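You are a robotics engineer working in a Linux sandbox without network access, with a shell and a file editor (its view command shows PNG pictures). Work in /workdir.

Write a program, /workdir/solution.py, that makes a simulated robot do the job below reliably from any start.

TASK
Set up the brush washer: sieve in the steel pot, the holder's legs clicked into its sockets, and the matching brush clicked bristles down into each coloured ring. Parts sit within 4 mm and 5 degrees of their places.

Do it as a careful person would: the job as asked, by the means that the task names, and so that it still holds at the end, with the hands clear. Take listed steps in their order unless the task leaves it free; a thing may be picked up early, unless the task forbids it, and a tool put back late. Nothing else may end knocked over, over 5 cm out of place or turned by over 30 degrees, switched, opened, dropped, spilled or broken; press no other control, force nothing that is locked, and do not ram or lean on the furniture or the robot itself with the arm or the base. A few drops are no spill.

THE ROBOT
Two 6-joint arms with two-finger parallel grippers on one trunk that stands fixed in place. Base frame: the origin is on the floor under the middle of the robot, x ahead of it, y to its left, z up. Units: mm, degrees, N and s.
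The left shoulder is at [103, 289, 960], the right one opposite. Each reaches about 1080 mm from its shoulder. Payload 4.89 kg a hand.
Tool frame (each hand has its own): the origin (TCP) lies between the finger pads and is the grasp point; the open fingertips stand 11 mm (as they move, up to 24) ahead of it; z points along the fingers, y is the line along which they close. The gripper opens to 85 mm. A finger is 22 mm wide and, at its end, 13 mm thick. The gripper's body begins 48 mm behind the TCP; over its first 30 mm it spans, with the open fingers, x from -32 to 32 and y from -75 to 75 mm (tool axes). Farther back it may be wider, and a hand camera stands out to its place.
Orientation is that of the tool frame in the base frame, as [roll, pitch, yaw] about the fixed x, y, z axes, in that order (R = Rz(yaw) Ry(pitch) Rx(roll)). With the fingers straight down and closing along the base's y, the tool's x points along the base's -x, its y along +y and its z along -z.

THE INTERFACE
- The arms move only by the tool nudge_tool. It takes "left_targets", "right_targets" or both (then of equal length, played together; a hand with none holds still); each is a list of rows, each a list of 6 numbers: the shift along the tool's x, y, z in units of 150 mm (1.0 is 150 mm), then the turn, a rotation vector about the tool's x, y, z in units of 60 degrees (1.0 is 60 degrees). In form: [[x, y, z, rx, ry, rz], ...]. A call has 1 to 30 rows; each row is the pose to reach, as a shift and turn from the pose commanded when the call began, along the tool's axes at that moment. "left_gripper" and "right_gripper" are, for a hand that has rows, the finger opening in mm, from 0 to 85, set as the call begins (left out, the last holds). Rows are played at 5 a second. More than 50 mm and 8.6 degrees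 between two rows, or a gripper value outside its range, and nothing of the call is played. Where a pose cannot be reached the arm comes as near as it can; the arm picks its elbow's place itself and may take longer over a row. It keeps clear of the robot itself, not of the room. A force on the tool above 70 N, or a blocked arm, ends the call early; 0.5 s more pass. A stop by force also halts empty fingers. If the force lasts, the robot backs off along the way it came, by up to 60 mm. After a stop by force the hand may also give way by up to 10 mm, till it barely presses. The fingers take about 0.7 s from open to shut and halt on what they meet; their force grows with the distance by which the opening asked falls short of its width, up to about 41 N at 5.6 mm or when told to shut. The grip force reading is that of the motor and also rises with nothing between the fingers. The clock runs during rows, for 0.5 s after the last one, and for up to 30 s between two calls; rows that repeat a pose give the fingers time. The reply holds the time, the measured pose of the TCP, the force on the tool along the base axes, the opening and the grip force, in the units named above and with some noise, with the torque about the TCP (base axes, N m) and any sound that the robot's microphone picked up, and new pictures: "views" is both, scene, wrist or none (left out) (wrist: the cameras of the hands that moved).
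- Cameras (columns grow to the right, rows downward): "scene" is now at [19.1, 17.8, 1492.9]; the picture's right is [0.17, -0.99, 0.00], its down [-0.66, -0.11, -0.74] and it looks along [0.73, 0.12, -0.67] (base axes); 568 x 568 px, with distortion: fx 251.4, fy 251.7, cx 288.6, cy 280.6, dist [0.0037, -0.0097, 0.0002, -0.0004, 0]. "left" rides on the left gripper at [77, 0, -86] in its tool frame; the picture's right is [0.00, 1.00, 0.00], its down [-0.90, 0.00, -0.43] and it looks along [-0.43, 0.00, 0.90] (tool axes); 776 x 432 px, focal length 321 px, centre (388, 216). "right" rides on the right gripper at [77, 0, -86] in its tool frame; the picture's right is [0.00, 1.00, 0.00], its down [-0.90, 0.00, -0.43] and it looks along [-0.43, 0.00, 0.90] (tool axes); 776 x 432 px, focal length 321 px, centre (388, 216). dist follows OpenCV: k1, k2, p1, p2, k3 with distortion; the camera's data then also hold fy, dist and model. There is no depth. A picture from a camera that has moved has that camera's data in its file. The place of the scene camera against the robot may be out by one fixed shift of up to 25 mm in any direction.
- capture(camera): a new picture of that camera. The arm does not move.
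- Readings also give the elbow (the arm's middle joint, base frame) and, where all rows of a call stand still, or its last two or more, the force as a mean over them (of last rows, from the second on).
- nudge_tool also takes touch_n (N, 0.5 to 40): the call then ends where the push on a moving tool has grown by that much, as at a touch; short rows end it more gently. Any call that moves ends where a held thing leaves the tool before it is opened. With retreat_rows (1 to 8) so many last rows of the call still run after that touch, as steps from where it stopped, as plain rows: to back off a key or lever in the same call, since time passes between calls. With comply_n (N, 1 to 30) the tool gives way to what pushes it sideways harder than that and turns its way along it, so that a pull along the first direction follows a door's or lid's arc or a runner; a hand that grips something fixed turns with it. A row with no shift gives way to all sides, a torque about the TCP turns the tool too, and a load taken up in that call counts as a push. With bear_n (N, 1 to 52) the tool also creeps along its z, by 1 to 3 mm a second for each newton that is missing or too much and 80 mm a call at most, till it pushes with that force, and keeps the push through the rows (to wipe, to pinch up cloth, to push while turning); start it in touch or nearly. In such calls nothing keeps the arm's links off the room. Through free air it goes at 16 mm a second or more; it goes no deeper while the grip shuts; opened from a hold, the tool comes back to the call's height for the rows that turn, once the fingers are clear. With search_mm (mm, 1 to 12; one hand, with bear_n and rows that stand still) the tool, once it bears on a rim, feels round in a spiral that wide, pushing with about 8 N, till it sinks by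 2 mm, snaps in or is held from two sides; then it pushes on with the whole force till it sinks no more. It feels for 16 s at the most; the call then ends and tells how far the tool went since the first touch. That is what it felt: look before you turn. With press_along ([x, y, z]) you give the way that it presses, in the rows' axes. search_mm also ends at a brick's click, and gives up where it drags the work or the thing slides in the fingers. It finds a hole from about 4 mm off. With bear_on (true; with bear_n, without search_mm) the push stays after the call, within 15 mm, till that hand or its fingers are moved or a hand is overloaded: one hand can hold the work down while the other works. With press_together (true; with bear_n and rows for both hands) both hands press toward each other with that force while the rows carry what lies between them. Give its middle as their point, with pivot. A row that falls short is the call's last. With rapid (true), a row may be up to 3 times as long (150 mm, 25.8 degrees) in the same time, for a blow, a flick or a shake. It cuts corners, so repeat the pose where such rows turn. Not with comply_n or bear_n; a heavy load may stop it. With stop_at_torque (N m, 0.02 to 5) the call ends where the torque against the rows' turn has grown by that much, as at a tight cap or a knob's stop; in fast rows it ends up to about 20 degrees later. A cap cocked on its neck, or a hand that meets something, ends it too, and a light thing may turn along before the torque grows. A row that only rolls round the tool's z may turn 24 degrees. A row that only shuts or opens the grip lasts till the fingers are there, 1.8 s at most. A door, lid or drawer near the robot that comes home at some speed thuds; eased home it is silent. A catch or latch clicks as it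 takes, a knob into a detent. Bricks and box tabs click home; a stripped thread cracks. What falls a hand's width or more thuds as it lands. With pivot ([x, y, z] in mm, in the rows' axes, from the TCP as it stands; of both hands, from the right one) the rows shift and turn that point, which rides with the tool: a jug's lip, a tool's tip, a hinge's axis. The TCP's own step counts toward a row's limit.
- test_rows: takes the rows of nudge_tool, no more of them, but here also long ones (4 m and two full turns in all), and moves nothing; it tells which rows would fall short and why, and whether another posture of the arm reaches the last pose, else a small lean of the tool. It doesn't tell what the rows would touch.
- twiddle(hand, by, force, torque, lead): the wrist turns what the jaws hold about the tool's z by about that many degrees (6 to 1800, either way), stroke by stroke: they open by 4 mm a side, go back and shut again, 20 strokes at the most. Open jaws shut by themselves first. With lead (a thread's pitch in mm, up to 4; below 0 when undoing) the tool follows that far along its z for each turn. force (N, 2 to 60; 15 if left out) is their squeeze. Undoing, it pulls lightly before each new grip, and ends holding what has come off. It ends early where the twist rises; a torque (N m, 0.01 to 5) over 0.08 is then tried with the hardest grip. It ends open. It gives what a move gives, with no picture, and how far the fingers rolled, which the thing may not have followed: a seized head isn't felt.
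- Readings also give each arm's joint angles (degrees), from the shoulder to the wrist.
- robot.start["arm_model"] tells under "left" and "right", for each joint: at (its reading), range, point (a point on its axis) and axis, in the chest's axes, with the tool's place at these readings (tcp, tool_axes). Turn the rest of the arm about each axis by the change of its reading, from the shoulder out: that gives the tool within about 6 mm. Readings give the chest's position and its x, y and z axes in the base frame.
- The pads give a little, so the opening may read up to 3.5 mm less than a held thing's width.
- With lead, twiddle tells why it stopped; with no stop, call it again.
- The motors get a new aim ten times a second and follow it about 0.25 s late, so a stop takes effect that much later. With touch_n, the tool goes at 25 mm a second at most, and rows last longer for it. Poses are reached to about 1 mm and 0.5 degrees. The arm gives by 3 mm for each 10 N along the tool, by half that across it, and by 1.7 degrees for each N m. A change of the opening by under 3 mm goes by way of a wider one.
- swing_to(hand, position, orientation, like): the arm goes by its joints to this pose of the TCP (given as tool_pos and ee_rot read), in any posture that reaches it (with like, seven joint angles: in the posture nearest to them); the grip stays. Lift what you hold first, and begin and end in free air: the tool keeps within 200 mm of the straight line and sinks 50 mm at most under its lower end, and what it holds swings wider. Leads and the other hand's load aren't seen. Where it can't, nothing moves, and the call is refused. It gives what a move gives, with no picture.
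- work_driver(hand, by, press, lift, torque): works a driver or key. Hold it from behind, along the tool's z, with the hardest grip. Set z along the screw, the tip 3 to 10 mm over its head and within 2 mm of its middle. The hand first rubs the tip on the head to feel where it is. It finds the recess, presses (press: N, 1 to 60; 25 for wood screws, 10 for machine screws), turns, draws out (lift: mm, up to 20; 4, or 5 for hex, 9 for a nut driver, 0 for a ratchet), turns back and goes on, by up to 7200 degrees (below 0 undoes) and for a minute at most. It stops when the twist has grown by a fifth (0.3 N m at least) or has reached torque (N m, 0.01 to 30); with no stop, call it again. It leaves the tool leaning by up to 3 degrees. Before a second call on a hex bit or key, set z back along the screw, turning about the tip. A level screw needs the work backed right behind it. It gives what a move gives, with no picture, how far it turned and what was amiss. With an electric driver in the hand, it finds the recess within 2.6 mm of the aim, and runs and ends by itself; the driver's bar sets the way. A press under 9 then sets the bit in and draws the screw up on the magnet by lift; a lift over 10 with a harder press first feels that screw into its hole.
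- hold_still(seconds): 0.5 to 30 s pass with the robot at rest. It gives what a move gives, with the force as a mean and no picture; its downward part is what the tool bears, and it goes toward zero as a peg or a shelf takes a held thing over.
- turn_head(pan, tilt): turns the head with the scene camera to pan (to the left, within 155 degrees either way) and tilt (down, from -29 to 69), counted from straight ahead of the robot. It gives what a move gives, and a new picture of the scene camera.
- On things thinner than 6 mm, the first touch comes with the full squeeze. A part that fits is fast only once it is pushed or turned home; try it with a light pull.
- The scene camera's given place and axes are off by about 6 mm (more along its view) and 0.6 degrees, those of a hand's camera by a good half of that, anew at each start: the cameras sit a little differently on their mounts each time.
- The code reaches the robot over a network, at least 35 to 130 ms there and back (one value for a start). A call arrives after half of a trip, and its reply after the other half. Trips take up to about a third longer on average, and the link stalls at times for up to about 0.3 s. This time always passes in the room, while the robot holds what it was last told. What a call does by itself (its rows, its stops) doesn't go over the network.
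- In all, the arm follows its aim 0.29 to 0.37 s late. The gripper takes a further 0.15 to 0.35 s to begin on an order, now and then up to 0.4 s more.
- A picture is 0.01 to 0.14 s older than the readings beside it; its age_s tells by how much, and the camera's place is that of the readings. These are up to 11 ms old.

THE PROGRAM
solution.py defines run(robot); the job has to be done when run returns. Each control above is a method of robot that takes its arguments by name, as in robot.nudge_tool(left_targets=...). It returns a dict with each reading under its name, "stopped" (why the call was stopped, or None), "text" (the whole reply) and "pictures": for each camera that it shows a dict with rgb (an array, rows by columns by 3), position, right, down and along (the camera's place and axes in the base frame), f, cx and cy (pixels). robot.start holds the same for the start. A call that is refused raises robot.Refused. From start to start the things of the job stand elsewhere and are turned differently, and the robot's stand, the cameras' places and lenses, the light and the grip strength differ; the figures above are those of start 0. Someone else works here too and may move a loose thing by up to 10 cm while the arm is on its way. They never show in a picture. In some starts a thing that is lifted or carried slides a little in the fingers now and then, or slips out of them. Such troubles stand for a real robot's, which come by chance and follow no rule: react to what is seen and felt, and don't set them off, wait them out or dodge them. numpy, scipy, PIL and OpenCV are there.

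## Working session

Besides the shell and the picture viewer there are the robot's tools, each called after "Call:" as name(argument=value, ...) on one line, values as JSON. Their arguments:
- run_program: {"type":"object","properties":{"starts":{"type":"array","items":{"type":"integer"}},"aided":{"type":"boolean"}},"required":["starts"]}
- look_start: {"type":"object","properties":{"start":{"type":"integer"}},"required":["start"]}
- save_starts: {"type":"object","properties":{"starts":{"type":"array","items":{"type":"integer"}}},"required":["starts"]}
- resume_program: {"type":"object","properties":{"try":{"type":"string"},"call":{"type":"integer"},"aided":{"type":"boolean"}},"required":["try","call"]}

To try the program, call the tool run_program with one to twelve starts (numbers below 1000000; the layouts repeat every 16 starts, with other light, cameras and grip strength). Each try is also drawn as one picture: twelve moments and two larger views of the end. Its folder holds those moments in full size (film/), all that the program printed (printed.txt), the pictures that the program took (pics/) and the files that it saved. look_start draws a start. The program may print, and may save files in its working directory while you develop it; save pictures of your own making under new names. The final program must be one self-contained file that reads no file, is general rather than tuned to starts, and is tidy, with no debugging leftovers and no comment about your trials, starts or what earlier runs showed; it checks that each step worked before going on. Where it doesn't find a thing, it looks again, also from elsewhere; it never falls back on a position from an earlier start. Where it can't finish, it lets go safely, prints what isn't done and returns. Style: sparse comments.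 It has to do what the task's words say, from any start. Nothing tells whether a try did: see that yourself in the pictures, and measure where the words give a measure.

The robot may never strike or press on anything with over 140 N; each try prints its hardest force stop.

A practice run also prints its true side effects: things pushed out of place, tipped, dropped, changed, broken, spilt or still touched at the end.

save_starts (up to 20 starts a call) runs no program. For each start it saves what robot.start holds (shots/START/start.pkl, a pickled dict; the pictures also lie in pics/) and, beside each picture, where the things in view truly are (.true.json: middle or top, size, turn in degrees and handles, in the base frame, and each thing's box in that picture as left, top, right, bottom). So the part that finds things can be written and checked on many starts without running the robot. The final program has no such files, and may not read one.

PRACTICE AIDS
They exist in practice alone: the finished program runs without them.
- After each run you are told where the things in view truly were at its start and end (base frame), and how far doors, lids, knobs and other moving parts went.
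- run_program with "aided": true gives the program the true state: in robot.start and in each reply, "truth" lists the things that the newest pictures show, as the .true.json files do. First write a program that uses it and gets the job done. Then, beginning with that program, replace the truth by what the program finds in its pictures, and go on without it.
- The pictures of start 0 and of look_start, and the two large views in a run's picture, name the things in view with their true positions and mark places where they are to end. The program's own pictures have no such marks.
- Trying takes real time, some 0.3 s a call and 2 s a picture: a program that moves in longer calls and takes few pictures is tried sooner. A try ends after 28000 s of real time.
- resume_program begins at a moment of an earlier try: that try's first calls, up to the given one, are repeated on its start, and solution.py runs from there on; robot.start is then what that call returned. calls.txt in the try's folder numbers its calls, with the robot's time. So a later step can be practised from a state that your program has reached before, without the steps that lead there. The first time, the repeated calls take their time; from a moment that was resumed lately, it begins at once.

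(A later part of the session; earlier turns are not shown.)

```bash
cd /workdir && cat src/a_vision.py
```

```text
"""Sets up the brush washer: sieve into the pot, holder onto the pot, a brush into each ring.

Poses are 4 x 4 matrices in the base frame; lengths are in mm and angles in degrees.
"""
import re
from collections import namedtuple
from contextlib import suppress
from copy import copy
from itertools import product

import cv2
import numpy as np
from scipy import fft
from scipy.ndimage import gaussian_filter, gaussian_filter1d
from scipy.spatial.transform import Rotation

X, Y, Z = np.eye(3)
TABLE = 800
LOWEST = TABLE + 165  # an empty hand at this height is above all that stands on the table
CAMERA, SIGHT = np.array([77, 0, -86.]), np.array([-.43, 0, .903])  # in the tool frame


# Geometry

def shift(offset):
    pose = np.eye(4)
    pose[:3, 3] = offset
    return pose


def turn(vector):
    pose = np.eye(4)
    pose[:3, :3] = Rotation.from_rotvec(vector, degrees=True).as_matrix()
    return pose


def twist(six):
    return shift(six[:3]) @ turn(six[3:6])


def inv(pose):
    return np.linalg.inv(pose)


def apply(pose, points):
    return np.asarray(points) @ pose[:3, :3].T + pose[:3, 3]


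def place(pose):
    return pose[:3, 3].copy()


def rotvec(pose):
    return Rotation.from_matrix(pose[:3, :3]).as_rotvec(degrees=True)


def norm(vector):
    return float(np.linalg.norm(vector))


def unit(vectors):
    return vectors / (np.linalg.norm(vectors, axis=-1, keepdims=True) + 1e-9)


def bearing(vector):
    return float(np.degrees(np.arctan2(vector[1], vector[0])))


def heading(angle):
    return turn(angle * Z)[:3, 0]


def angle_between(a, b):
    return float(np.degrees(np.arccos(np.clip(unit(a) @ unit(b), -1, 1))))


def wrap(angle, period=360):
    return (angle + period / 2) % period - period / 2


# The parts, as the edges that they show. Normals point to where the channel is higher.

Edge = namedtuple('Edge', 'channel points normals tangents')

RINGS = {'yellow': 27 * heading(60), 'green': 27 * heading(180), 'red': 27 * heading(300)}
SOCKETS = [59 * heading(a) for a in (0, 120, 240)]


def circle(channel, radius, outward, count, centre=(0, 0, 0)):
    a = np.linspace(0, 2 * np.pi, count, endpoint=False)
    radial = np.stack([np.cos(a), np.sin(a), 0 * a], 1)
    return Edge(channel, centre + radius * radial, outward * radial, np.cross(Z, radial))


def joined(edges):
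    return Edge(edges[0].channel, *(np.vstack(field) for field in list(zip(*edges))[1:]))


def pot_edges(eye):
    """Origin in the middle of the rim, x toward a socket."""
    return [circle('grey', 50.5, 1, 72), circle('grey', 52.3, -1, 72), circle('yellow', 52.3, 1, 72),
            joined([circle('grey', 3.7, 1, 16, s) for s in SOCKETS]),
            joined([circle('grey', 6.8, -1, 16, s) for s in SOCKETS])]


def sieve_edges(eye):
    """Origin in the middle of the disc's upper face."""
    rows = (14, 22.8, 31.5, 40.3)
    return [circle('blue', 46.8, -1, 120)] + [
        joined([circle('blue', r + side * 2.1, side, int(1.3 * r)) for r in rows]) for side in (-1, 1)]


def holder_edges(eye):
    """Origin in the middle of the plate's upper face, x toward a leg."""
    rim = circle('grey', 43.05, 1, 36)
    rim.points[np.sum(rim.normals * (eye - rim.points), 1) > 0, 2] = -12
    return [rim] + [circle(channel, 12.05, -1, 24, centre)
                    for colour, centre in RINGS.items() for channel in (colour, 'grey')]


BRUSH_PROFILE = np.array([(-132, 2.9), (-122, 3.3), (-102, 4.3), (-82, 5.2), (-66, 6), (-55, 6.4), (-30, 6.5),
                          (-3, 6.4), (1, 4.8), (29, 4.8), (31, 3.4), (62, 3.2)]).T


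def brush_edges(colour):
    """Origin on the axis at the shoulder that seats in the ring, x toward the bristles."""
    def edges(eye):
        side = unit(np.cross(X, eye))

        def flanks(channel, stations, outward):
            radius = np.interp(stations, *BRUSH_PROFILE)[:, None]
            rows = np.ones_like(radius)
            return joined([Edge(channel, stations[:, None] * X + k * radius * side, k * outward * side * rows,
                                X * rows) for k in (-1, 1)])

        across = np.linspace(-.5, .5, 7)[:, None]
        rows = np.ones_like(across)
        ends = joined([Edge(colour, at * X + width * across * side, -np.sign(at) * X * rows, side * rows)
                       for at, width in ((29.3, 4.5), (-135.5, 2.5))])
        return [flanks(colour, np.r_[-130:-4:3., 4:28:3.], -1), flanks('yellow', np.r_[34:60:3.], 1), ends]
    return edges


# `heights`: where a part's origin may lie above the table; `need`: the least score of a true match.
Part = namedtuple('Part', 'name shape heights angles need')

POT = Part('pot', pot_edges, (80,), range(0, 120, 4), .45)
SIEVE = Part('sieve', sieve_edges, (14, 18), (0,), .34)
HOLDER = Part('holder', holder_edges, (68, 123, 148), range(0, 360, 5), .55)
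BRUSHES = {colour: Part(f'{colour} brush', brush_edges(colour), (18, 6), range(0, 360, 3), .48) for colour in RINGS}


# Vision

CHANNELS = {
    'grey': lambda r, g, b: .3 * r + .59 * g + .11 * b,
    'blue': lambda r, g, b: b,
    'red': lambda r, g, b: r / np.maximum(g, b),
    'green': lambda r, g, b: g / np.maximum(r, b),
    'yellow': lambda r, g, b: np.minimum(r, g) / b,
}

MOUNT_SIGMA = (3, 3, 5, .35, .35, .35)


class View:
    """A picture of a hand camera. `mount` is the arm's correction of that camera's place."""

    def __init__(self, picture, tool, opening, mount):
        axes = np.stack([picture[k] for k in ('right', 'down', 'along')], 1)
        self.given = shift(picture['position'])
        self.given[:3, :3] = Rotation.from_matrix(axes).as_matrix()
        self.f, self.centre = picture['f'], np.array([picture['cx'], picture['cy']])
        self.planes = cv2.split(np.asarray(picture['rgb'], np.float32) + 15)
        self.tool, self.opening, self.mount = tool, opening, mount

    def camera(self):
        return self.given @ twist(self.mount)

    def eye(self, pose):
        return place(inv(pose) @ self.camera())

    def project(self, pose, points):
        seen = apply(inv(self.camera()) @ pose, points)
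        return seen[..., :2] / np.maximum(seen[..., 2:], 1) * self.f + self.centre

    def visible(self, pose, points):
        """Which points lie in the picture and not behind the hand's own fingers."""
        pixels = self.project(pose, points)
        free = np.all((pixels > 4) & (pixels < np.array(self.planes[0].shape[::-1]) - 5), -1)
        eye = self.eye(self.tool)
        rays = apply(inv(self.tool) @ pose, points) - eye
        tip = 26 - 13 * (self.opening / 85) ** 2
        for face in (13, 0, -13):
            t = (face - eye[0]) / np.minimum(rays[..., 0], -1e-6)
            beside = np.abs(eye[1] + t * rays[..., 1]) - self.opening / 2
            back = tip - eye[2] - t * rays[..., 2]
            free &= ~((t < 1) & (back > 0) & (beside > -2) & (beside < 16 + .8 * back))
        return free

    def sample(self, channel, pixels, blur=.6):
        image = cv2.GaussianBlur(np.log(CHANNELS[channel](*self.planes)), (0, 0), blur)
        return cv2.remap(image, pixels.astype(np.float32), None, cv2.INTER_LINEAR,
                         borderMode=cv2.BORDER_REPLICATE)


def search(view, shape, pose, span, angles, count=1, cell=1.5):
    """The best matches of a shape within the x-y plane of `pose`, up to `span` away from it."""
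    edges = shape(view.eye(pose) * Z)
    size = fft.next_fast_len(int(2 * (span + max(norm(p) for e in edges for p in e.points)) / cell))
    axis = (np.arange(size) - size // 2) * cell
    grid = np.stack([*np.meshgrid(axis, axis), np.zeros((size, size))], -1)
    pixels, visible = view.project(pose, grid), view.visible(pose, grid)
    blur = max(.6, .4 * cell * view.f / norm(view.eye(pose)))
    spectra = {}
    for channel in sorted({e.channel for e in edges}):
        dy, dx = np.gradient(view.sample(channel, pixels, blur), cell)
        slope = (dx + 1j * dy) * visible / (np.hypot(dx, dy) + .05)
        spectra[channel] = fft.fft2(gaussian_filter(slope, .6).astype(np.complex64))
    best, best_angle = np.zeros((2, size, size))
    for angle in angles:
        spin = turn(angle * Z)
        kernels = {channel: np.zeros((size, size), np.complex64) for channel in spectra}
        for e in edges:
            column, row = np.rint(apply(spin, e.points)[:, :2] / cell).astype(int).T
            np.add.at(kernels[e.channel], (row, column), apply(spin, e.normals) @ (1, 1j, 0))
        score = fft.ifft2(sum(spectra[c] * fft.fft2(kernels[c]).conj() for c in spectra)).real
        best_angle[score > best] = angle
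        best = np.maximum(best, score)
    best[np.abs(grid).max(-1) > span] = -1
    matches = []
    for _ in range(count):
        peak = np.unravel_index(best.argmax(), best.shape)
        matches.append(pose @ shift(grid[peak]) @ turn(best_angle[peak] * Z))
        best[np.linalg.norm(grid - grid[peak], axis=-1) < 20] = -1
    return matches


def trace(view, pose, edge, reach):
    """Follows each point's normal in the picture to the nearest strong edge."""
    pixels = view.project(pose, edge.points)
    normals = unit(view.project(pose, edge.points + edge.tangents) - pixels)[:, ::-1] * (1, -1)
    normals *= np.sign(np.sum(normals * (view.project(pose, edge.points + edge.normals) - pixels), 1))[:, None]
    t = np.arange(-reach - 2, reach + 2.01, .25)
    profile = view.sample(edge.channel, pixels[:, None] + t[:, None] * normals[:, None])
    slope = 4 * gaussian_filter1d(profile, 2, axis=1, order=1)
    peak = (slope >= np.roll(slope, 1, 1)) & (slope > np.roll(slope, -1, 1)) & (np.abs(t) <= reach)
    merit = peak * np.sqrt(np.maximum(slope, 0)) * np.exp(-.5 * (t / reach) ** 2)
    k = merit.argmax(1)
    strength = np.where(merit.max(1) > 0, slope[np.arange(len(k)), k], 0)
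    visible = view.visible(pose, edge.points)
    return pixels + t[k, None] * normals, normals, visible * np.clip(strength / .04 - .5, 0, 1), visible


def fit(views, shape, pose, sigma, frame=None, reaches=(8, 7, 5, 4, 3, 2, 2), mount=None, seen=None):
    """Refines a pose on the edges in the views; returns it with each view's score, from 0 to 1.

    `sigma` is the pose's freedom along and about the axes of `frame`. A camera `mount` is refined too,
    in place, starting from where the part was `seen` in each view.
    """
    frame = pose if frame is None else frame
    pairs = [(i, edge) for i, view in enumerate(views) for edge in shape(view.eye(pose))]
    group = np.concatenate([[k] * len(edge.points) for k, (_, edge) in enumerate(pairs)])
    owner = np.array([i for i, _ in pairs])[group]
    state = np.zeros(6) if mount is None else np.r_[np.zeros(6), mount]
    free = len(state)
    sigma = np.r_[np.r_[sigma, MOUNT_SIGMA][:free], [.4] * len(pairs)]
    state = np.r_[state, np.zeros(len(pairs))]  # each edge may lie off by a bias of its own

    def moved(state):
        return frame @ twist(state) @ inv(frame) @ pose

    def misses(state):
        if mount is not None:
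            mount[:] = state[6:12]
        now = moved(state)
        pixels = np.vstack([views[i].project(now, edge.points) for i, edge in pairs])
        return np.sum((pixels - hits) * normals, 1) + state[free:][group]

    for reach in reaches:
        traces = [trace(views[i], seen[i] if seen else moved(state), edge, 3 if seen else reach)
                  for i, edge in pairs]
        hits, normals, weight, visible = map(np.concatenate, zip(*traces))
        seen = None
        nudged = np.array([misses(state + .01 * d) for d in np.eye(len(state))[:free]])
        jacobian = np.c_[(nudged - misses(state)).T / .01, np.eye(len(pairs))[group]]
        for scale in np.array([.5, .35, .25, .25]) * reach:
            miss = misses(state)
            weighted = jacobian.T * (weight / (1 + (miss / scale) ** 2) ** 2)
            state -= np.linalg.solve(weighted @ jacobian + np.diag(sigma ** -2.),
                                     weighted @ miss + state / sigma ** 2)
    agreed = np.bincount(owner, weight * np.exp(-misses(state) ** 2))
    return moved(state), agreed / np.maximum(np.bincount(owner, visible), .6 * np.bincount(owner))


def best_fit(views, part, guesses, sigma, frame=None):
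    """The best pose that the guesses lead to, and its score in the view that shows it worst."""
    fits = [fit(views, part.shape, guess, sigma, frame) for guess in guesses]
    pose, scores = max(fits, key=lambda result: result[1].min())
    return pose, scores.min()


def detect(view, part, around, span, cell):
    """Looks for a part that rests within `span` of a place; returns its pose or None."""
    guesses = [guess for height in part.heights for guess in search(
        view, part.shape, shift([*around[:2], TABLE + height]), span, part.angles, 3, cell)]
    pose, score = best_fit([view], part, guesses, (6, 6, 3, .1, .1, 5))
    if score < part.need:
        return None
    rise = min((TABLE + height - pose[2, 3] for height in part.heights), key=abs)
    ray = place(view.camera() - pose)
    return shift(ray * rise / ray[2]) @ pose if abs(rise) < 5 else pose
```

```bash
cd /workdir && cat src/b_arm.py src/d_debug.py dev/build.sh
```

```text
# The arms

class Trouble(Exception):
    """A step did not go as it should."""


def facing(angle, tilt):
    """Fingers down with the camera behind them as seen along `angle`, then tilted forward."""
    return turn(angle * Z) @ turn(-tilt * Y) @ np.diag([-1., 1, -1, 1])


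def path(start, goal, step=40, pivot=(0, 0, 0)):
    """Poses along which the tool's point `pivot` goes in a straight line."""
    spin = rotvec(inv(start) @ goal)
    a, b = apply(start, pivot), apply(goal, pivot)
    length = norm(b - a) + np.radians(norm(spin)) * norm(pivot)
    count = int(max(length / step, norm(spin) / 7)) + 1
    poses = [start @ turn(spin * (i + 1) / count) for i in range(count)]
    return [shift(a + (b - a) * (i + 1) / count - apply(pose, pivot)) @ pose for i, pose in enumerate(poses)]


class Arm:
    JOINTS = [0, 1, 3, 4, 5, 6]

    def __init__(self, robot, side, sounds):
        self.robot, self.side, self.sounds = robot, side, sounds
        model = robot.start['arm_model'][side]
        chest = shift(robot.start['chest position'])
        chest[:3, :3] = np.transpose(robot.start['chest axes'])
        self.zero, self.limits, points, axes = (
            np.array(model[key], float)[self.JOINTS] for key in ('at', 'range', 'point', 'axis'))
        self.points, self.axes = apply(chest, points), axes @ chest[:3, :3].T
        tool = shift(model['tcp'])
        tool[:3, :3] = np.transpose(model['tool_axes'])
        self.tool_at_zero = chest @ tool
        self.mount = np.zeros(6)
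        self.obstacles = np.empty((0, 3))
        self.hold = None  # the held part's pose in the tool frame
        self.read(robot.start)

    def read(self, reply):
        self.pose = shift(reply[f'{self.side}_tool_pos'])
        self.pose[:3, :3] = Rotation.from_euler('xyz', reply[f'{self.side}_ee_rot'], degrees=True).as_matrix()
        self.joints = np.array(reply[f'{self.side}_joint angles'], float)[self.JOINTS]
        self.opening = reply[f'{self.side}_grip_width']
        self.load = reply[f'{self.side}_contact_force'][2]
        self.listen(reply)

    def listen(self, reply):
        self.sounds += re.findall('snap|pop', str(reply.get('heard')))

    def outward(self, point):
        return bearing(point - self.points[0])

    def solve(self, goal, joints):
        for _ in range(30):
            link, points, axes = np.eye(4), [], []
            spins = Rotation.from_rotvec(self.axes * (joints - self.zero)[:, None], degrees=True).as_matrix()
            for point, axis, spin in zip(self.points, self.axes, spins):
                points.append(apply(link, point))
                axes.append(link[:3, :3] @ axis)
                joint = shift(point - spin @ point)
                joint[:3, :3] = spin
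                link = link @ joint
            pose = link @ self.tool_at_zero
            error = np.r_[place(goal - pose), 200 * np.radians(rotvec(goal @ inv(pose)))]
            if norm(error) < .5:
                return joints
            jacobian = np.c_[np.cross(axes, place(pose) - points), 200 * np.array(axes)].T
            change = np.degrees(np.linalg.solve(jacobian.T @ jacobian + 100 * np.eye(6), jacobian.T @ error))
            joints = np.clip(joints + change * min(1, 20 / np.abs(change).max()), *self.limits.T)
        return None

    def clear(self, pose, opening):
        """Whether fingers, links, body and camera keep off the obstacles."""
        seen = apply(inv(pose), self.obstacles)
        x, y, z = seen[:, 0], np.abs(seen[:, 1]), seen[:, 2]
        fingers = (np.abs(x) < 19) & (y < opening / 2 + 21) & (-15 < z) & (z < 31)
        body = (np.abs(x) < 42) & (y < 80) & (-250 < z) & (z < -40)
        links = (np.abs(x) < 28) & (y < opening / 2 + 45) & (-40 <= z) & (z <= -15)
        camera = (0 < x) & (x < 105) & (y < 50) & (-130 < z) & (z < -62)
        return not np.any(fingers | links | body | camera)

    def after(self, goals, opening, elbow, pivot):
        """A copy of the arm as it would be after going through these poses, or None if it cannot."""
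        arm = copy(self)
        margin = np.array([3, 3, min(elbow, self.joints[2]) - 3, 3, 3, 3])
        for goal in goals:
            for pose in path(arm.pose, goal, 30, pivot):
                joints = self.solve(pose, arm.joints)
                if (joints is None or np.abs(joints - arm.joints).max() > 25 or not self.clear(pose, opening)
                        or np.any(joints < self.limits[:, 0] + margin) or np.any(joints > self.limits[:, 1] - 3)):
                    return None
                arm.pose, arm.joints = pose, joints
        return arm

    def route(self, goals, opening, elbow=10, pivot=(0, 0, 0)):
        """The goals, preceded by a detour if need be, and the arm after them; or None twice."""
        middle = place(self.pose + goals[0]) / 2
        away, neutral = heading(self.outward(middle)), facing(self.outward(middle), 20)
        low, high = shift(middle - 40 * away) @ neutral, shift([*middle[:2], TABLE + 330] - 110 * away) @ neutral
        for detour in ([], [low], [shift(60 * Z) @ self.pose, high]):
            arm = self.after(detour + goals, opening, elbow, pivot)
            if arm:
                return detour + goals, arm
        return None, None

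    def travel(self, goal, pivot=(0, 0, 0)):
        route, _ = self.route([goal], self.opening, pivot=pivot)
        if route is None:
            raise Trouble(f'the {self.side} hand has no way to where it must go')
        for pose in route:
            self.move(pose, pivot=pivot)

    def move(self, goal, step=40, pivot=(0, 0, 0), touch=None, opening=None, wait=0):
        """Goes straight to the goal; returns whether a touch ended the move before it."""
        poses = path(self.pose, goal, step, pivot) + [goal] * wait
        for i in range(0, len(poses), 30):
            steps = [inv(self.pose) @ pose for pose in poses[i:i + 30]]
            order = {f'{self.side}_targets': [np.r_[place(s) / 150, rotvec(s) / 60].tolist() for s in steps]}
            if opening is not None:
                order[f'{self.side}_gripper'] = opening
            if touch:
                order['touch_n'] = touch
            reply = self.robot.nudge_tool(**order)
            self.read(reply)
            if self.hold is not None and self.opening < 5:
                self.hold = None
                raise Trouble('the part slipped out of the fingers')
            if touch and 'changed by as much' in (reply['stopped'] or ''):
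                return True
            if reply['stopped'] or 'out of reach' in reply['text']:
                raise Trouble(reply['stopped'] or f'the {self.side} arm fell short')
        return False

    def settle(self, goal, tolerance=.7):
        for _ in range(5):
            if norm(place(goal - self.pose)) < tolerance:
                break
            self.move(goal, 10)

    def fingers(self, opening):
        if opening:
            self.hold = None
        if abs(opening - self.opening) > 3:
            self.move(self.pose, opening=opening, wait=5)

    def look(self):
        reply = self.robot.capture(camera=self.side)
        self.listen(reply)
        return View(reply['pictures'][self.side], self.pose, self.opening, self.mount)

    def look_at(self, target, distance, turns):
        """Looks at a point from the first that is in reach of these (heading, tilt) pairs."""
        for angle, tilt in turns:
            hand = facing(angle, tilt)
            pose = shift(target - apply(hand, CAMERA + distance * SIGHT)) @ hand
            pose = shift(apply(hand, SIGHT) / apply(hand, SIGHT)[2] * max(0, LOWEST - pose[2, 3])) @ pose
            if self.route([pose], self.opening)[1]:
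                self.travel(pose)
                self.move(pose)
                return self.look()
        raise Trouble(f'the {self.side} hand cannot get a view')


# ---- development tail ----
import pickle, sys, time, traceback
np.set_printoptions(precision=1, suppress=True, linewidth=200)
DBG = []
def dbg(*a): DBG.append(' '.join(str(x) for x in a))
def caller(skip=()):
    f = sys._getframe(2); out = []
    while f and f.f_code.co_name not in ('persist', 'run', '_run', 'do'):
        if f.f_code.co_name not in ('move', 'wrapped', '<listcomp>'): out.append(f.f_code.co_name)
        f = f.f_back
    return '<'.join(out[:3])
class Rec:
    def __init__(s, robot): s.r = robot; s.start = robot.start; s.Refused = robot.Refused; s.log = [('start', {}, s.slim(robot.start))]
    def slim(s, r): return {**r, 'pictures': {k: {**p, 'rgb': cv2.imencode('.png', p['rgb'])[1]} for k, p in r.get('pictures', {}).items()}}
    def __getattr__(s, name):
        def call(**kw):
            r = getattr(s.r, name)(**kw); s.log.append((name, kw, s.slim(r))); n = len(s.log) - 1
            if name == 'capture': dbg(f'#{n} pic', kw['camera'], caller())
            else:
                h = 'left' if 'left_targets' in kw else 'right'
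                dbg(f'#{n} t{r["time_s"]:.0f}', h[0], caller(), r[h + '_tool_pos'], np.round(r[h + '_ee_rot']).astype(int), 'F', r[h + '_contact_force'], 'w', r[h + '_grip_width'], r.get('heard') or '', (r['stopped'] or '')[:60])
            return r
        return call
def _p(pose): return f'{place(pose)} yaw {bearing(pose[:3, 0]):.1f} xz {np.degrees(np.arcsin(np.clip(pose[2, 0], -1, 1))):.1f}'
_best_fit, _fit, _run = best_fit, fit, run
def best_fit(views, part, guesses, sigma, frame=None):
    pose, score = _best_fit(views, part, guesses, sigma, frame)
    dbg('   fit', caller(), part.name, f'n{len(guesses)} score {score:.2f}', _p(pose), 'moved', np.array(place(pose - guesses[0])), f'{norm(rotvec(inv(guesses[0]) @ pose)):.1f}')
    HOOK(views, part, pose, score, caller())
    return pose, score
def HOOK(*a): pass
def fit(*a, **k):
    r = _fit(*a, **k)
    if k.get('mount') is not None: dbg('   CAL', np.round(k['mount'], 2).tolist(), np.round(r[1], 2).tolist(), _p(r[0]))
    return r
_print = print
def print(*a): dbg('PRINT', *a); _print(*a)
def run(robot):
    rec = Rec(robot); t = time.process_time()
    try: _run(rec)
    except Exception: print(traceback.format_exc()[-900:])
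    _print('calls', len(rec.log), 'cpu', round(time.process_time() - t))
    open('dbg.txt', 'w').write('\n'.join(DBG) + '\n'); pickle.dump(rec.log, open('log.pkl', 'wb'))
#!/bin/bash
cd /workdir/src
if [ "$1" = final ]; then cat a_vision.py b_arm.py c_job.py > ../solution.py; else cat a_vision.py b_arm.py c_job.py d_debug.py > ../solution.py; fi
python -c "import ast;ast.parse(open('/workdir/solution.py').read())" && wc -l ../solution.py
```

```bash
cd /workdir && cat src/c_job.py
```

```text
# The job

SIEVE_SEAT, HOLDER_SEAT = TABLE + 18, TABLE + 123
BRUSH_TIP, BRUSH_GRIP, BRUSH_END = 88, -80, -135
SURVEY = {'left': [(650, 350), (700, 550), (700, 150), (560, 350)],
          'right': [(650, -130), (700, 0), (700, -330), (560, -130)]}
PARK = {'left': (600, 520), 'right': (600, -300)}
TRIES = 7


def raised(pose, height):
    return shift(height * Z) @ pose


def overview(spot):
    return shift([*spot, TABLE + 330]) @ facing(0, 15)


class Job:
    def __init__(self, robot):
        self.sounds = []
        self.left, self.right = Arm(robot, 'left', self.sounds), Arm(robot, 'right', self.sounds)
        self.known = {}  # where each part was last seen
        self.clicked = set()
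        self.standing = set()  # colours of the rings that have a brush in them
        self.trail = []  # poses that the held part has been carried through
        self.approach = 0  # heading along which the right hand brings the brushes

    # Finding things

    def look_closely(self, arm, part, pose):
        outward, target = arm.outward(place(pose)), place(pose)
        angles = [outward]
        if part in BRUSHES.values():
            target = apply(pose, -50 * X)
            angles.insert(0, outward + wrap(bearing(pose[:3, 0]) + 90 - outward, 180))
        return arm.look_at(target, 205, [(angle, tilt) for tilt in (0, 10, 20, 30, 40) for angle in angles])

    def locate(self, arm, part):
        """Looks where the part was last seen, then over the whole table; returns its pose and the view."""
        for spot in [None] + SURVEY[arm.side]:
            pose = self.known.get(part)
            if spot:
                arm.travel(overview(spot))
                pose = detect(arm.look(), part._replace(need=.8 * part.need), np.add(spot, (150, 0)), 330, 1.5)
            for _ in range(3):
                if pose is None:
                    break
                view, expected = self.look_closely(arm, part, pose), pose
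                pose = detect(view, part, place(pose), 140, 1.1)
                if pose is not None and norm(place(pose - expected)) < 25:
                    self.known[part] = pose
                    return pose, view
        raise Trouble(f'the {part.name} is not to be seen')

    def track(self, view, part):
        """Updates the pose of a part that should be standing where it was."""
        pose, score = best_fit([view], part, [self.known[part]], (3, 3, .05, .05, .05, 2))
        if score < .8 * part.need:
            pose = detect(view, part, place(self.known[part]), 140, 1.1)
        if pose is None:
            raise Trouble(f'the {part.name} is no longer where it was')
        self.known[part] = pose
        return pose

    def calibrate(self, arm, lean, views=()):
        """Measures how the hand's camera sits on its mount, from views all round the holder."""
        pose = self.known[HOLDER]
        outward = arm.outward(place(pose))
        views, seen = list(views), [pose] * len(views)
        for side, tilt, distance in ((0, 0, 190), (-45, 20, 230), (0, 25, 300), (45, 20, 210)):
            view = arm.look_at(place(pose), distance, [(outward + share * side, tilt + lean + more)
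                                                       for share in (1, .5) for more in (0, 10, 20)])
            guesses = search(view, HOLDER.shape, pose, 25, range(-8, 9, 4), cell=1)
            found, score = best_fit([view], HOLDER, guesses, (5, 5, 5, .5, .5, 3))
            if score > .85 * HOLDER.need:
                views.append(view)
                seen.append(found)
        if len(views) >= 4:
            pose, scores = fit(views, HOLDER.shape, pose, (8, 8, .2, .05, .05, 4),
                               reaches=(30, 12, 6, 3, 2, 2), mount=arm.mount, seen=seen)
            if scores.min() > .85 * HOLDER.need:
                self.known[HOLDER] = pose
                return
        arm.mount[:] = 0
        raise Trouble('the views of the holder disagree')

    # Handling

    def pick(self, arm, part, pose, view, plan, hover, opening, freedom):
        """Grips the part as `plan` says, checking on the way down that it is still there."""
        grasp, _ = plan(pose)
        arm.fingers(opening)
        arm.travel(raised(grasp, hover))
        arm.move(raised(grasp, hover))
        pose, score = best_fit([view, arm.look()], part, [pose], freedom)
        if score < .85 * part.need:
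            raise Trouble(f'the {part.name} has moved')
        grasp, seat = plan(pose)
        arm.travel(raised(grasp, 50))
        if arm.move(raised(grasp, 4), 5, touch=6):
            raise Trouble(f'something is in the way at the {part.name}')
        arm.settle(grasp)
        found, score = best_fit([arm.look()], part, [pose], (2, 2, 2, .5, .5, 2))
        if score < .7 * part.need or norm(place(found - pose)) > 6:
            raise Trouble(f'the {part.name} has moved')
        arm.fingers(0)
        if not 7 < arm.opening < 19:
            raise Trouble(f'the fingers did not close on the {part.name}')
        arm.hold = shift(place(inv(arm.pose) @ grasp) * (1, 0, 1)) @ inv(grasp) @ pose
        self.known[part], self.trail = pose, [pose]
        return seat

    def carry(self, arm, pose, pivot=(0, 0, 0)):
        """Brings the held part to a pose, with its point `pivot` going straight."""
        arm.travel(pose @ inv(arm.hold), apply(arm.hold, pivot))
        self.trail.append(pose)

    def home(self):
        return self.sounds[-1:] == ['snap']

    def press_home(self, arm, seat, force):
        """Lowers the held part until it clicks or bears `force`; returns whether it is down in its seat."""
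        self.sounds.clear()
        touched = False
        for _ in range(50):
            gap = (arm.pose @ arm.hold)[2, 3] - seat[2, 3]
            if self.home() or gap < -7 or arm.load > (force if gap < 5 else 7):
                return self.home() or abs(gap) < 5
            if gap > 10 and not touched:
                touched = arm.move(raised(arm.pose, -min(gap - 7, 25)), 4, touch=5)
            else:
                arm.move(raised(arm.pose, -2.5), 1.5)
        return False

    def release(self, arm, part, opening):
        """Opens while pressing lightly, since the least pull undoes a click."""
        for _ in range(4):
            if 3 < arm.load < 9:
                break
            arm.move(raised(arm.pose, np.clip((arm.load - 5.5) / 2.3, -2, 6)), 2)
        arm.fingers(opening)
        arm.move(arm.pose @ shift(-15 * Z), 8)
        arm.move(arm.pose @ shift(-75 * Z), 25)
        if self.home():
            self.clicked.add(part)

    def put_back(self, arm):
        with suppress(Trouble):
            for pose in self.trail[:0:-1]:
                arm.travel(pose @ inv(arm.hold))
            arm.travel(raised(self.trail[0], 25) @ inv(arm.hold))
        if arm.hold is not None:
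            arm.move(raised(arm.pose, self.trail[0][2, 3] - 4 - (arm.pose @ arm.hold)[2, 3]), 5, touch=4)

    def recover(self):
        """Sets down what is still held and draws the hands out of the way."""
        for arm in (self.left, self.right):
            if arm.hold is not None:
                with suppress(Trouble):
                    self.put_back(arm)
            with suppress(Trouble):
                arm.fingers(max(32, min(arm.opening, 85)))
                if arm.pose[2, 3] < LOWEST - 5 or not arm.clear(arm.pose, 85):
                    arm.move(arm.pose @ shift(-60 * Z), 20)
                    arm.move(raised(arm.pose, max(0, LOWEST - arm.pose[2, 3])))

    def persist(self, step, *args):
        """Repeats a step until it reports that it has seen its result."""
        for _ in range(TRIES):
            try:
                if step(*args):
                    return True
            except Trouble as trouble:
                print(f'Trouble: {trouble}')
                self.recover()
        return False

    # Sieve and holder

    def plan_upright(self, pose, seat, grip, depth, lift):
        """The least leaning grasp that the left arm can carry to the seat, in any of its three turns."""
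        arm, options = self.left, []
        for tilt, off in product((0, 10, 20, 30, 40), range(-45, 46, 15)):
            tools, cost = [], tilt + .7 * abs(off)
            for end in (pose, seat):
                outward = arm.outward(place(end))
                aside = wrap(bearing(end[:3, 0]) + 180 + off - outward, 120)
                tools.append(shift(apply(end, (grip + .15 * tilt) * Z)) @ facing(outward + aside, tilt)
                             @ shift(-depth * Z))
                cost += .1 * abs(aside)
            options.append((cost, *tools))
        for elbow in (25, 12):
            for _, grasp, goal in sorted(options, key=lambda option: option[0]):
                lifted = raised(grasp, goal[2, 3] + lift - grasp[2, 3])
                if arm.route([raised(grasp, 70), grasp, lifted, raised(goal, lift), goal], 45, elbow)[1]:
                    return grasp, bearing((goal @ inv(grasp) @ pose)[:3, 0])
        raise Trouble('no grasp is within reach')

    def measure_upright(self, part, view, depth):
        """Measures how the part hangs in the left hand, where it may have slid or swung."""
        arm = self.left
        frame = arm.pose @ shift(depth * Z)
        pose, sigma = arm.pose @ arm.hold, (4, .7, 4, 1, 6, 3)
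        found, score = best_fit([view], part, [pose], sigma, frame)
        if score < 1.12 * part.need:
            slides = [frame @ shift(down * Z) @ turn(swing * Y) @ inv(frame) @ pose
                      for down in (0, 7) for swing in range(-27, 28, 3)]
            found, score = best_fit([view], part, slides, sigma, frame)
        if score < .85 * part.need:
            raise Trouble(f'the {part.name} cannot be made out in the hand')
        arm.hold = inv(arm.pose) @ found

    def bring_to_pot(self, part, pose, view, height, grip, depth, lift, entry, force):
        """Picks up the sieve or the holder and seats it on the pot's axis at `height`."""
        arm = self.left

        def seat(angle):
            pot = self.known[POT]
            if part is HOLDER:
                angle += wrap(bearing(pot[:3, 0]) - angle, 120)
            return shift([*pot[:2, 3], height]) @ turn(angle * Z)

        first = seat(arm.outward(place(self.known[POT])) + 180)
        angle = self.pick(arm, part, pose, view, lambda at: self.plan_upright(at, first, grip, depth, lift),
                          70, 45, (3, 3, .3, .1, .1, 2))
        pose = self.trail[0]
        arm.move(raised(arm.pose, height + lift - pose[2, 3]), 20)
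        self.trail.append(arm.pose @ arm.hold)
        aside = (seat(angle) @ inv(arm.hold))[:3, 1]
        self.carry(arm, shift(120 * np.copysign(1, aside[1]) * aside + lift * Z) @ seat(angle))
        arm.move(arm.pose)
        view = arm.look()
        self.track(view, POT)
        self.measure_upright(part, view, depth)
        self.carry(arm, raised(seat(angle), lift))
        self.known[part] = seat(angle)
        for _ in range(3):
            arm.move(raised(seat(angle), entry) @ inv(arm.hold), 5, touch=5)
            self.measure_upright(part, arm.look(), depth)
            arm.settle(raised(seat(angle), entry) @ inv(arm.hold))
            if self.press_home(arm, seat(angle), force):
                return self.release(arm, part, 45)
            arm.move(raised(seat(angle), lift) @ inv(arm.hold), 10)
        self.known[part] = pose
        raise Trouble(f'the {part.name} does not go in')

    def prepare(self):
        self.right.travel(overview(PARK['right']))
        self.locate(self.left, HOLDER)
        self.calibrate(self.left, 0)
        return True

    def sieve(self):
        pot, _ = self.locate(self.left, POT)
        pose, view = self.locate(self.left, SIEVE)
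        if norm(place(pose - pot)[:2]) < 6:
            return True
        pose = shift(place(pose)) @ turn((self.left.outward(place(pose)) + 180) * Z)
        self.bring_to_pot(SIEVE, pose, view, SIEVE_SEAT, grip=65, depth=8, lift=98, entry=86, force=3)
        return False

    def holder(self):
        pose, view = self.locate(self.left, HOLDER)
        if HOLDER in self.clicked and abs(pose[2, 3] - HOLDER_SEAT) < 3:
            return True
        self.clicked.discard(HOLDER)
        self.bring_to_pot(HOLDER, pose, view, HOLDER_SEAT, grip=12.5, depth=15, lift=54, entry=32, force=35)
        return False

    # Brushes

    def ring(self, colour):
        """The pose of a brush that is seated in its ring."""
        centre = apply(self.known[HOLDER], RINGS[colour])
        return shift(centre) @ turn((self.approach + 180) * Z) @ turn(90 * Y)

    def mark_obstacles(self):
        holder = self.known[HOLDER]
        points = [apply(holder, 58 * heading(a) - down * Z) for a in range(0, 360, 10) for down in range(8, 120, 12)]
        points += [apply(holder, r * heading(a)) for a in range(0, 360, 15) for r in (20, 42)]
        points += [apply(holder, 20 * Z)]
        points += [apply(self.ring(colour), s * X) for colour in self.standing for s in range(BRUSH_END, 0, 8)]
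        self.left.obstacles = self.right.obstacles = np.array(points)

    def watch(self):
        """A view of the left hand's camera across the way that the brushes come, with the holder updated."""
        view = self.left.look()
        self.track(view, HOLDER)
        self.mark_obstacles()
        return view

    def post_watcher(self):
        target = place(self.known[HOLDER]) - 30 * heading(self.approach) + 80 * Z
        self.left.fingers(85)
        self.left.look_at(target, 320, [(self.approach - side, 30) for side in (90, 80, 70, 60)])

    def prepare_brushes(self):
        _, view = self.locate(self.left, HOLDER)
        self.mark_obstacles()
        self.left.travel(overview(PARK['left']))
        self.calibrate(self.right, 15, [view])
        self.approach = self.right.outward(place(self.known[HOLDER]))
        self.right.travel(overview(SURVEY['right'][0]))
        self.post_watcher()
        return True

    def brush_stations(self, colour):
        """Where the upright brush is first measured, and where it hangs over its ring."""
        over = raised(self.ring(colour), BRUSH_TIP + 38)
        along = heading(self.approach)
        return shift(-(80 + place(over - self.known[HOLDER]) @ along) * along) @ over, over

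    def plan_brush(self, pose, colour):
        """A grasp, leaning toward the handle's end, with which the right arm can also seat the brush."""
        axis = pose[:3, 0]
        level = shift(place(pose)) @ turn(bearing(axis) * Z) @ turn(-np.degrees(np.arcsin(axis[2])) * Y)
        room = apply(level, BRUSH_GRIP * X)[2] - TABLE - 1.5
        leans = (25, 15, 35) if room > 11 else (15, 25, 35)
        for elbow, lean, roll in product((22, 12), leans, (0, 10, -10, 20, -20, 30, -30)):
            sin, cos = np.sin(np.radians([lean, 90 - lean]))
            depth = max(12, 24 - (room - 11 * sin - .3 * abs(roll)) / cos)
            hold = inv(shift(BRUSH_GRIP * X) @ facing(180, -lean) @ shift(-depth * Z))
            grasp = level @ turn(roll * X) @ inv(hold)
            seating = [station @ inv(hold) for station in (*self.brush_stations(colour), self.ring(colour))]
            taking = [raised(grasp, 120), grasp, raised(grasp, 45), shift(90 * Z - 40 * axis) @ grasp]
            _, loaded = self.right.route(taking, 32, elbow)
            if depth < 25 and loaded and loaded.route(seating, 32, elbow)[1]:
                return grasp, level @ turn(roll * X)
        raise Trouble(f'the {colour} brush cannot be reached')

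    def measure_brush(self, part):
        """Measures how the brush sits in the right hand, where it may have slid or swung."""
        arm, view = self.right, self.watch()
        pose = arm.pose @ arm.hold
        frame = shift(apply(pose, BRUSH_GRIP * X) - place(arm.pose)) @ arm.pose
        guesses = [guess @ turn(-90 * X) for guess in
                   search(view, part.shape, pose @ turn(90 * X), 45, range(-36, 37, 2), 2, 1.1)]
        found, score = best_fit([view], part, [pose] + guesses, (6, .3, 6, .2, 5, .2), frame)
        if score < .7 * part.need:
            raise Trouble(f'the {part.name} cannot be made out in the hand')
        arm.hold = inv(arm.pose) @ found

    def in_ring(self, colour, views):
        part, seat = BRUSHES[colour], self.ring(colour)
        for view in views:
            pose, score = best_fit([view], part, [seat], (3, 1, 1, .1, 2, 2))
            if score > .8 * part.need and norm(place(pose - seat)) < 5 and angle_between(pose[:3, 0], -Z) < 5:
                return True
        return False

    def seat_brush(self, colour):
        arm, part = self.right, BRUSHES[colour]
        pose, view = self.locate(arm, part)
        rolled = self.pick(arm, part, pose, view, lambda at: self.plan_brush(at, colour),
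                           120, 32, (5, 3, 6, .1, 4, 2))
        arm.hold = arm.hold @ inv(self.trail[0]) @ rolled
        self.trail = [rolled]
        arm.move(raised(arm.pose, 45), 15)
        self.carry(arm, shift(90 * Z - 40 * rolled[:3, 0]) @ rolled)
        self.carry(arm, self.brush_stations(colour)[0], BRUSH_TIP * X)
        self.measure_brush(part)
        for station in self.brush_stations(colour):
            self.carry(arm, station)
        for _ in range(4):
            self.measure_brush(part)
            arm.move(raised(self.ring(colour), BRUSH_TIP + 12) @ inv(arm.hold), 10)
            self.measure_brush(part)
            arm.settle(raised(self.ring(colour), BRUSH_TIP + 4) @ inv(arm.hold))
            if self.press_home(arm, self.ring(colour), 14):
                self.release(arm, part, 32)
                self.standing.add(colour)
                return
            arm.move(raised(arm.pose, self.trail[-1][2, 3] - (arm.pose @ arm.hold)[2, 3]), 10)
        raise Trouble(f'the {part.name} does not go in')

    def press_brush(self, colour):
        """Takes a brush that stands loose in its ring by the handle and clicks it home."""
        arm, seat = self.right, self.ring(colour)
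        grasp = seat @ shift(BRUSH_GRIP * X) @ facing(180, -25) @ shift(-12 * Z)
        arm.fingers(32)
        self.standing.discard(colour)
        self.mark_obstacles()
        self.standing.add(colour)
        arm.travel(grasp @ shift(-90 * Z))
        if arm.move(grasp, 5, touch=5):
            raise Trouble(f'something is in the way at the {colour} brush')
        arm.settle(grasp)
        arm.fingers(0)
        arm.hold, self.trail = inv(arm.pose) @ seat, [seat]
        self.press_home(arm, seat, 14)
        self.release(arm, BRUSHES[colour], 32)

    def brush(self, colour):
        part = BRUSHES[colour]
        if self.in_ring(colour, [self.watch(), self.right.look()]):
            self.standing.add(colour)
            if part in self.clicked:
                self.mark_obstacles()
                return True
            self.press_brush(colour)
        else:
            self.standing.discard(colour)
            self.clicked.discard(part)
            self.seat_brush(colour)
        return False

    def do(self):
        """Returns what is left undone."""
        brushes = {colour: f'the {colour} brush is not clicked into its ring' for colour in RINGS}
        if not (self.persist(self.prepare) and self.persist(self.sieve)):
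            return ['the sieve is not in the pot', 'the holder is not clicked in', *brushes.values()]
        if not self.persist(self.holder):
            return ['the holder is not clicked in', *brushes.values()]
        if not self.persist(self.prepare_brushes):
            return list(brushes.values())
        farthest_first = sorted(RINGS, key=lambda colour: -place(self.ring(colour)) @ heading(self.approach))
        return [brushes[colour] for colour in farthest_first if not self.persist(self.brush, colour)]

    def park(self):
        for arm in (self.right, self.left):
            with suppress(Trouble):
                arm.travel(overview(PARK[arm.side]))


def run(robot):
    job = Job(robot)
    undone = job.do()
    job.park()
    print('Not done: ' + '; '.join(undone) if undone else 'The brush washer is set up.')
```

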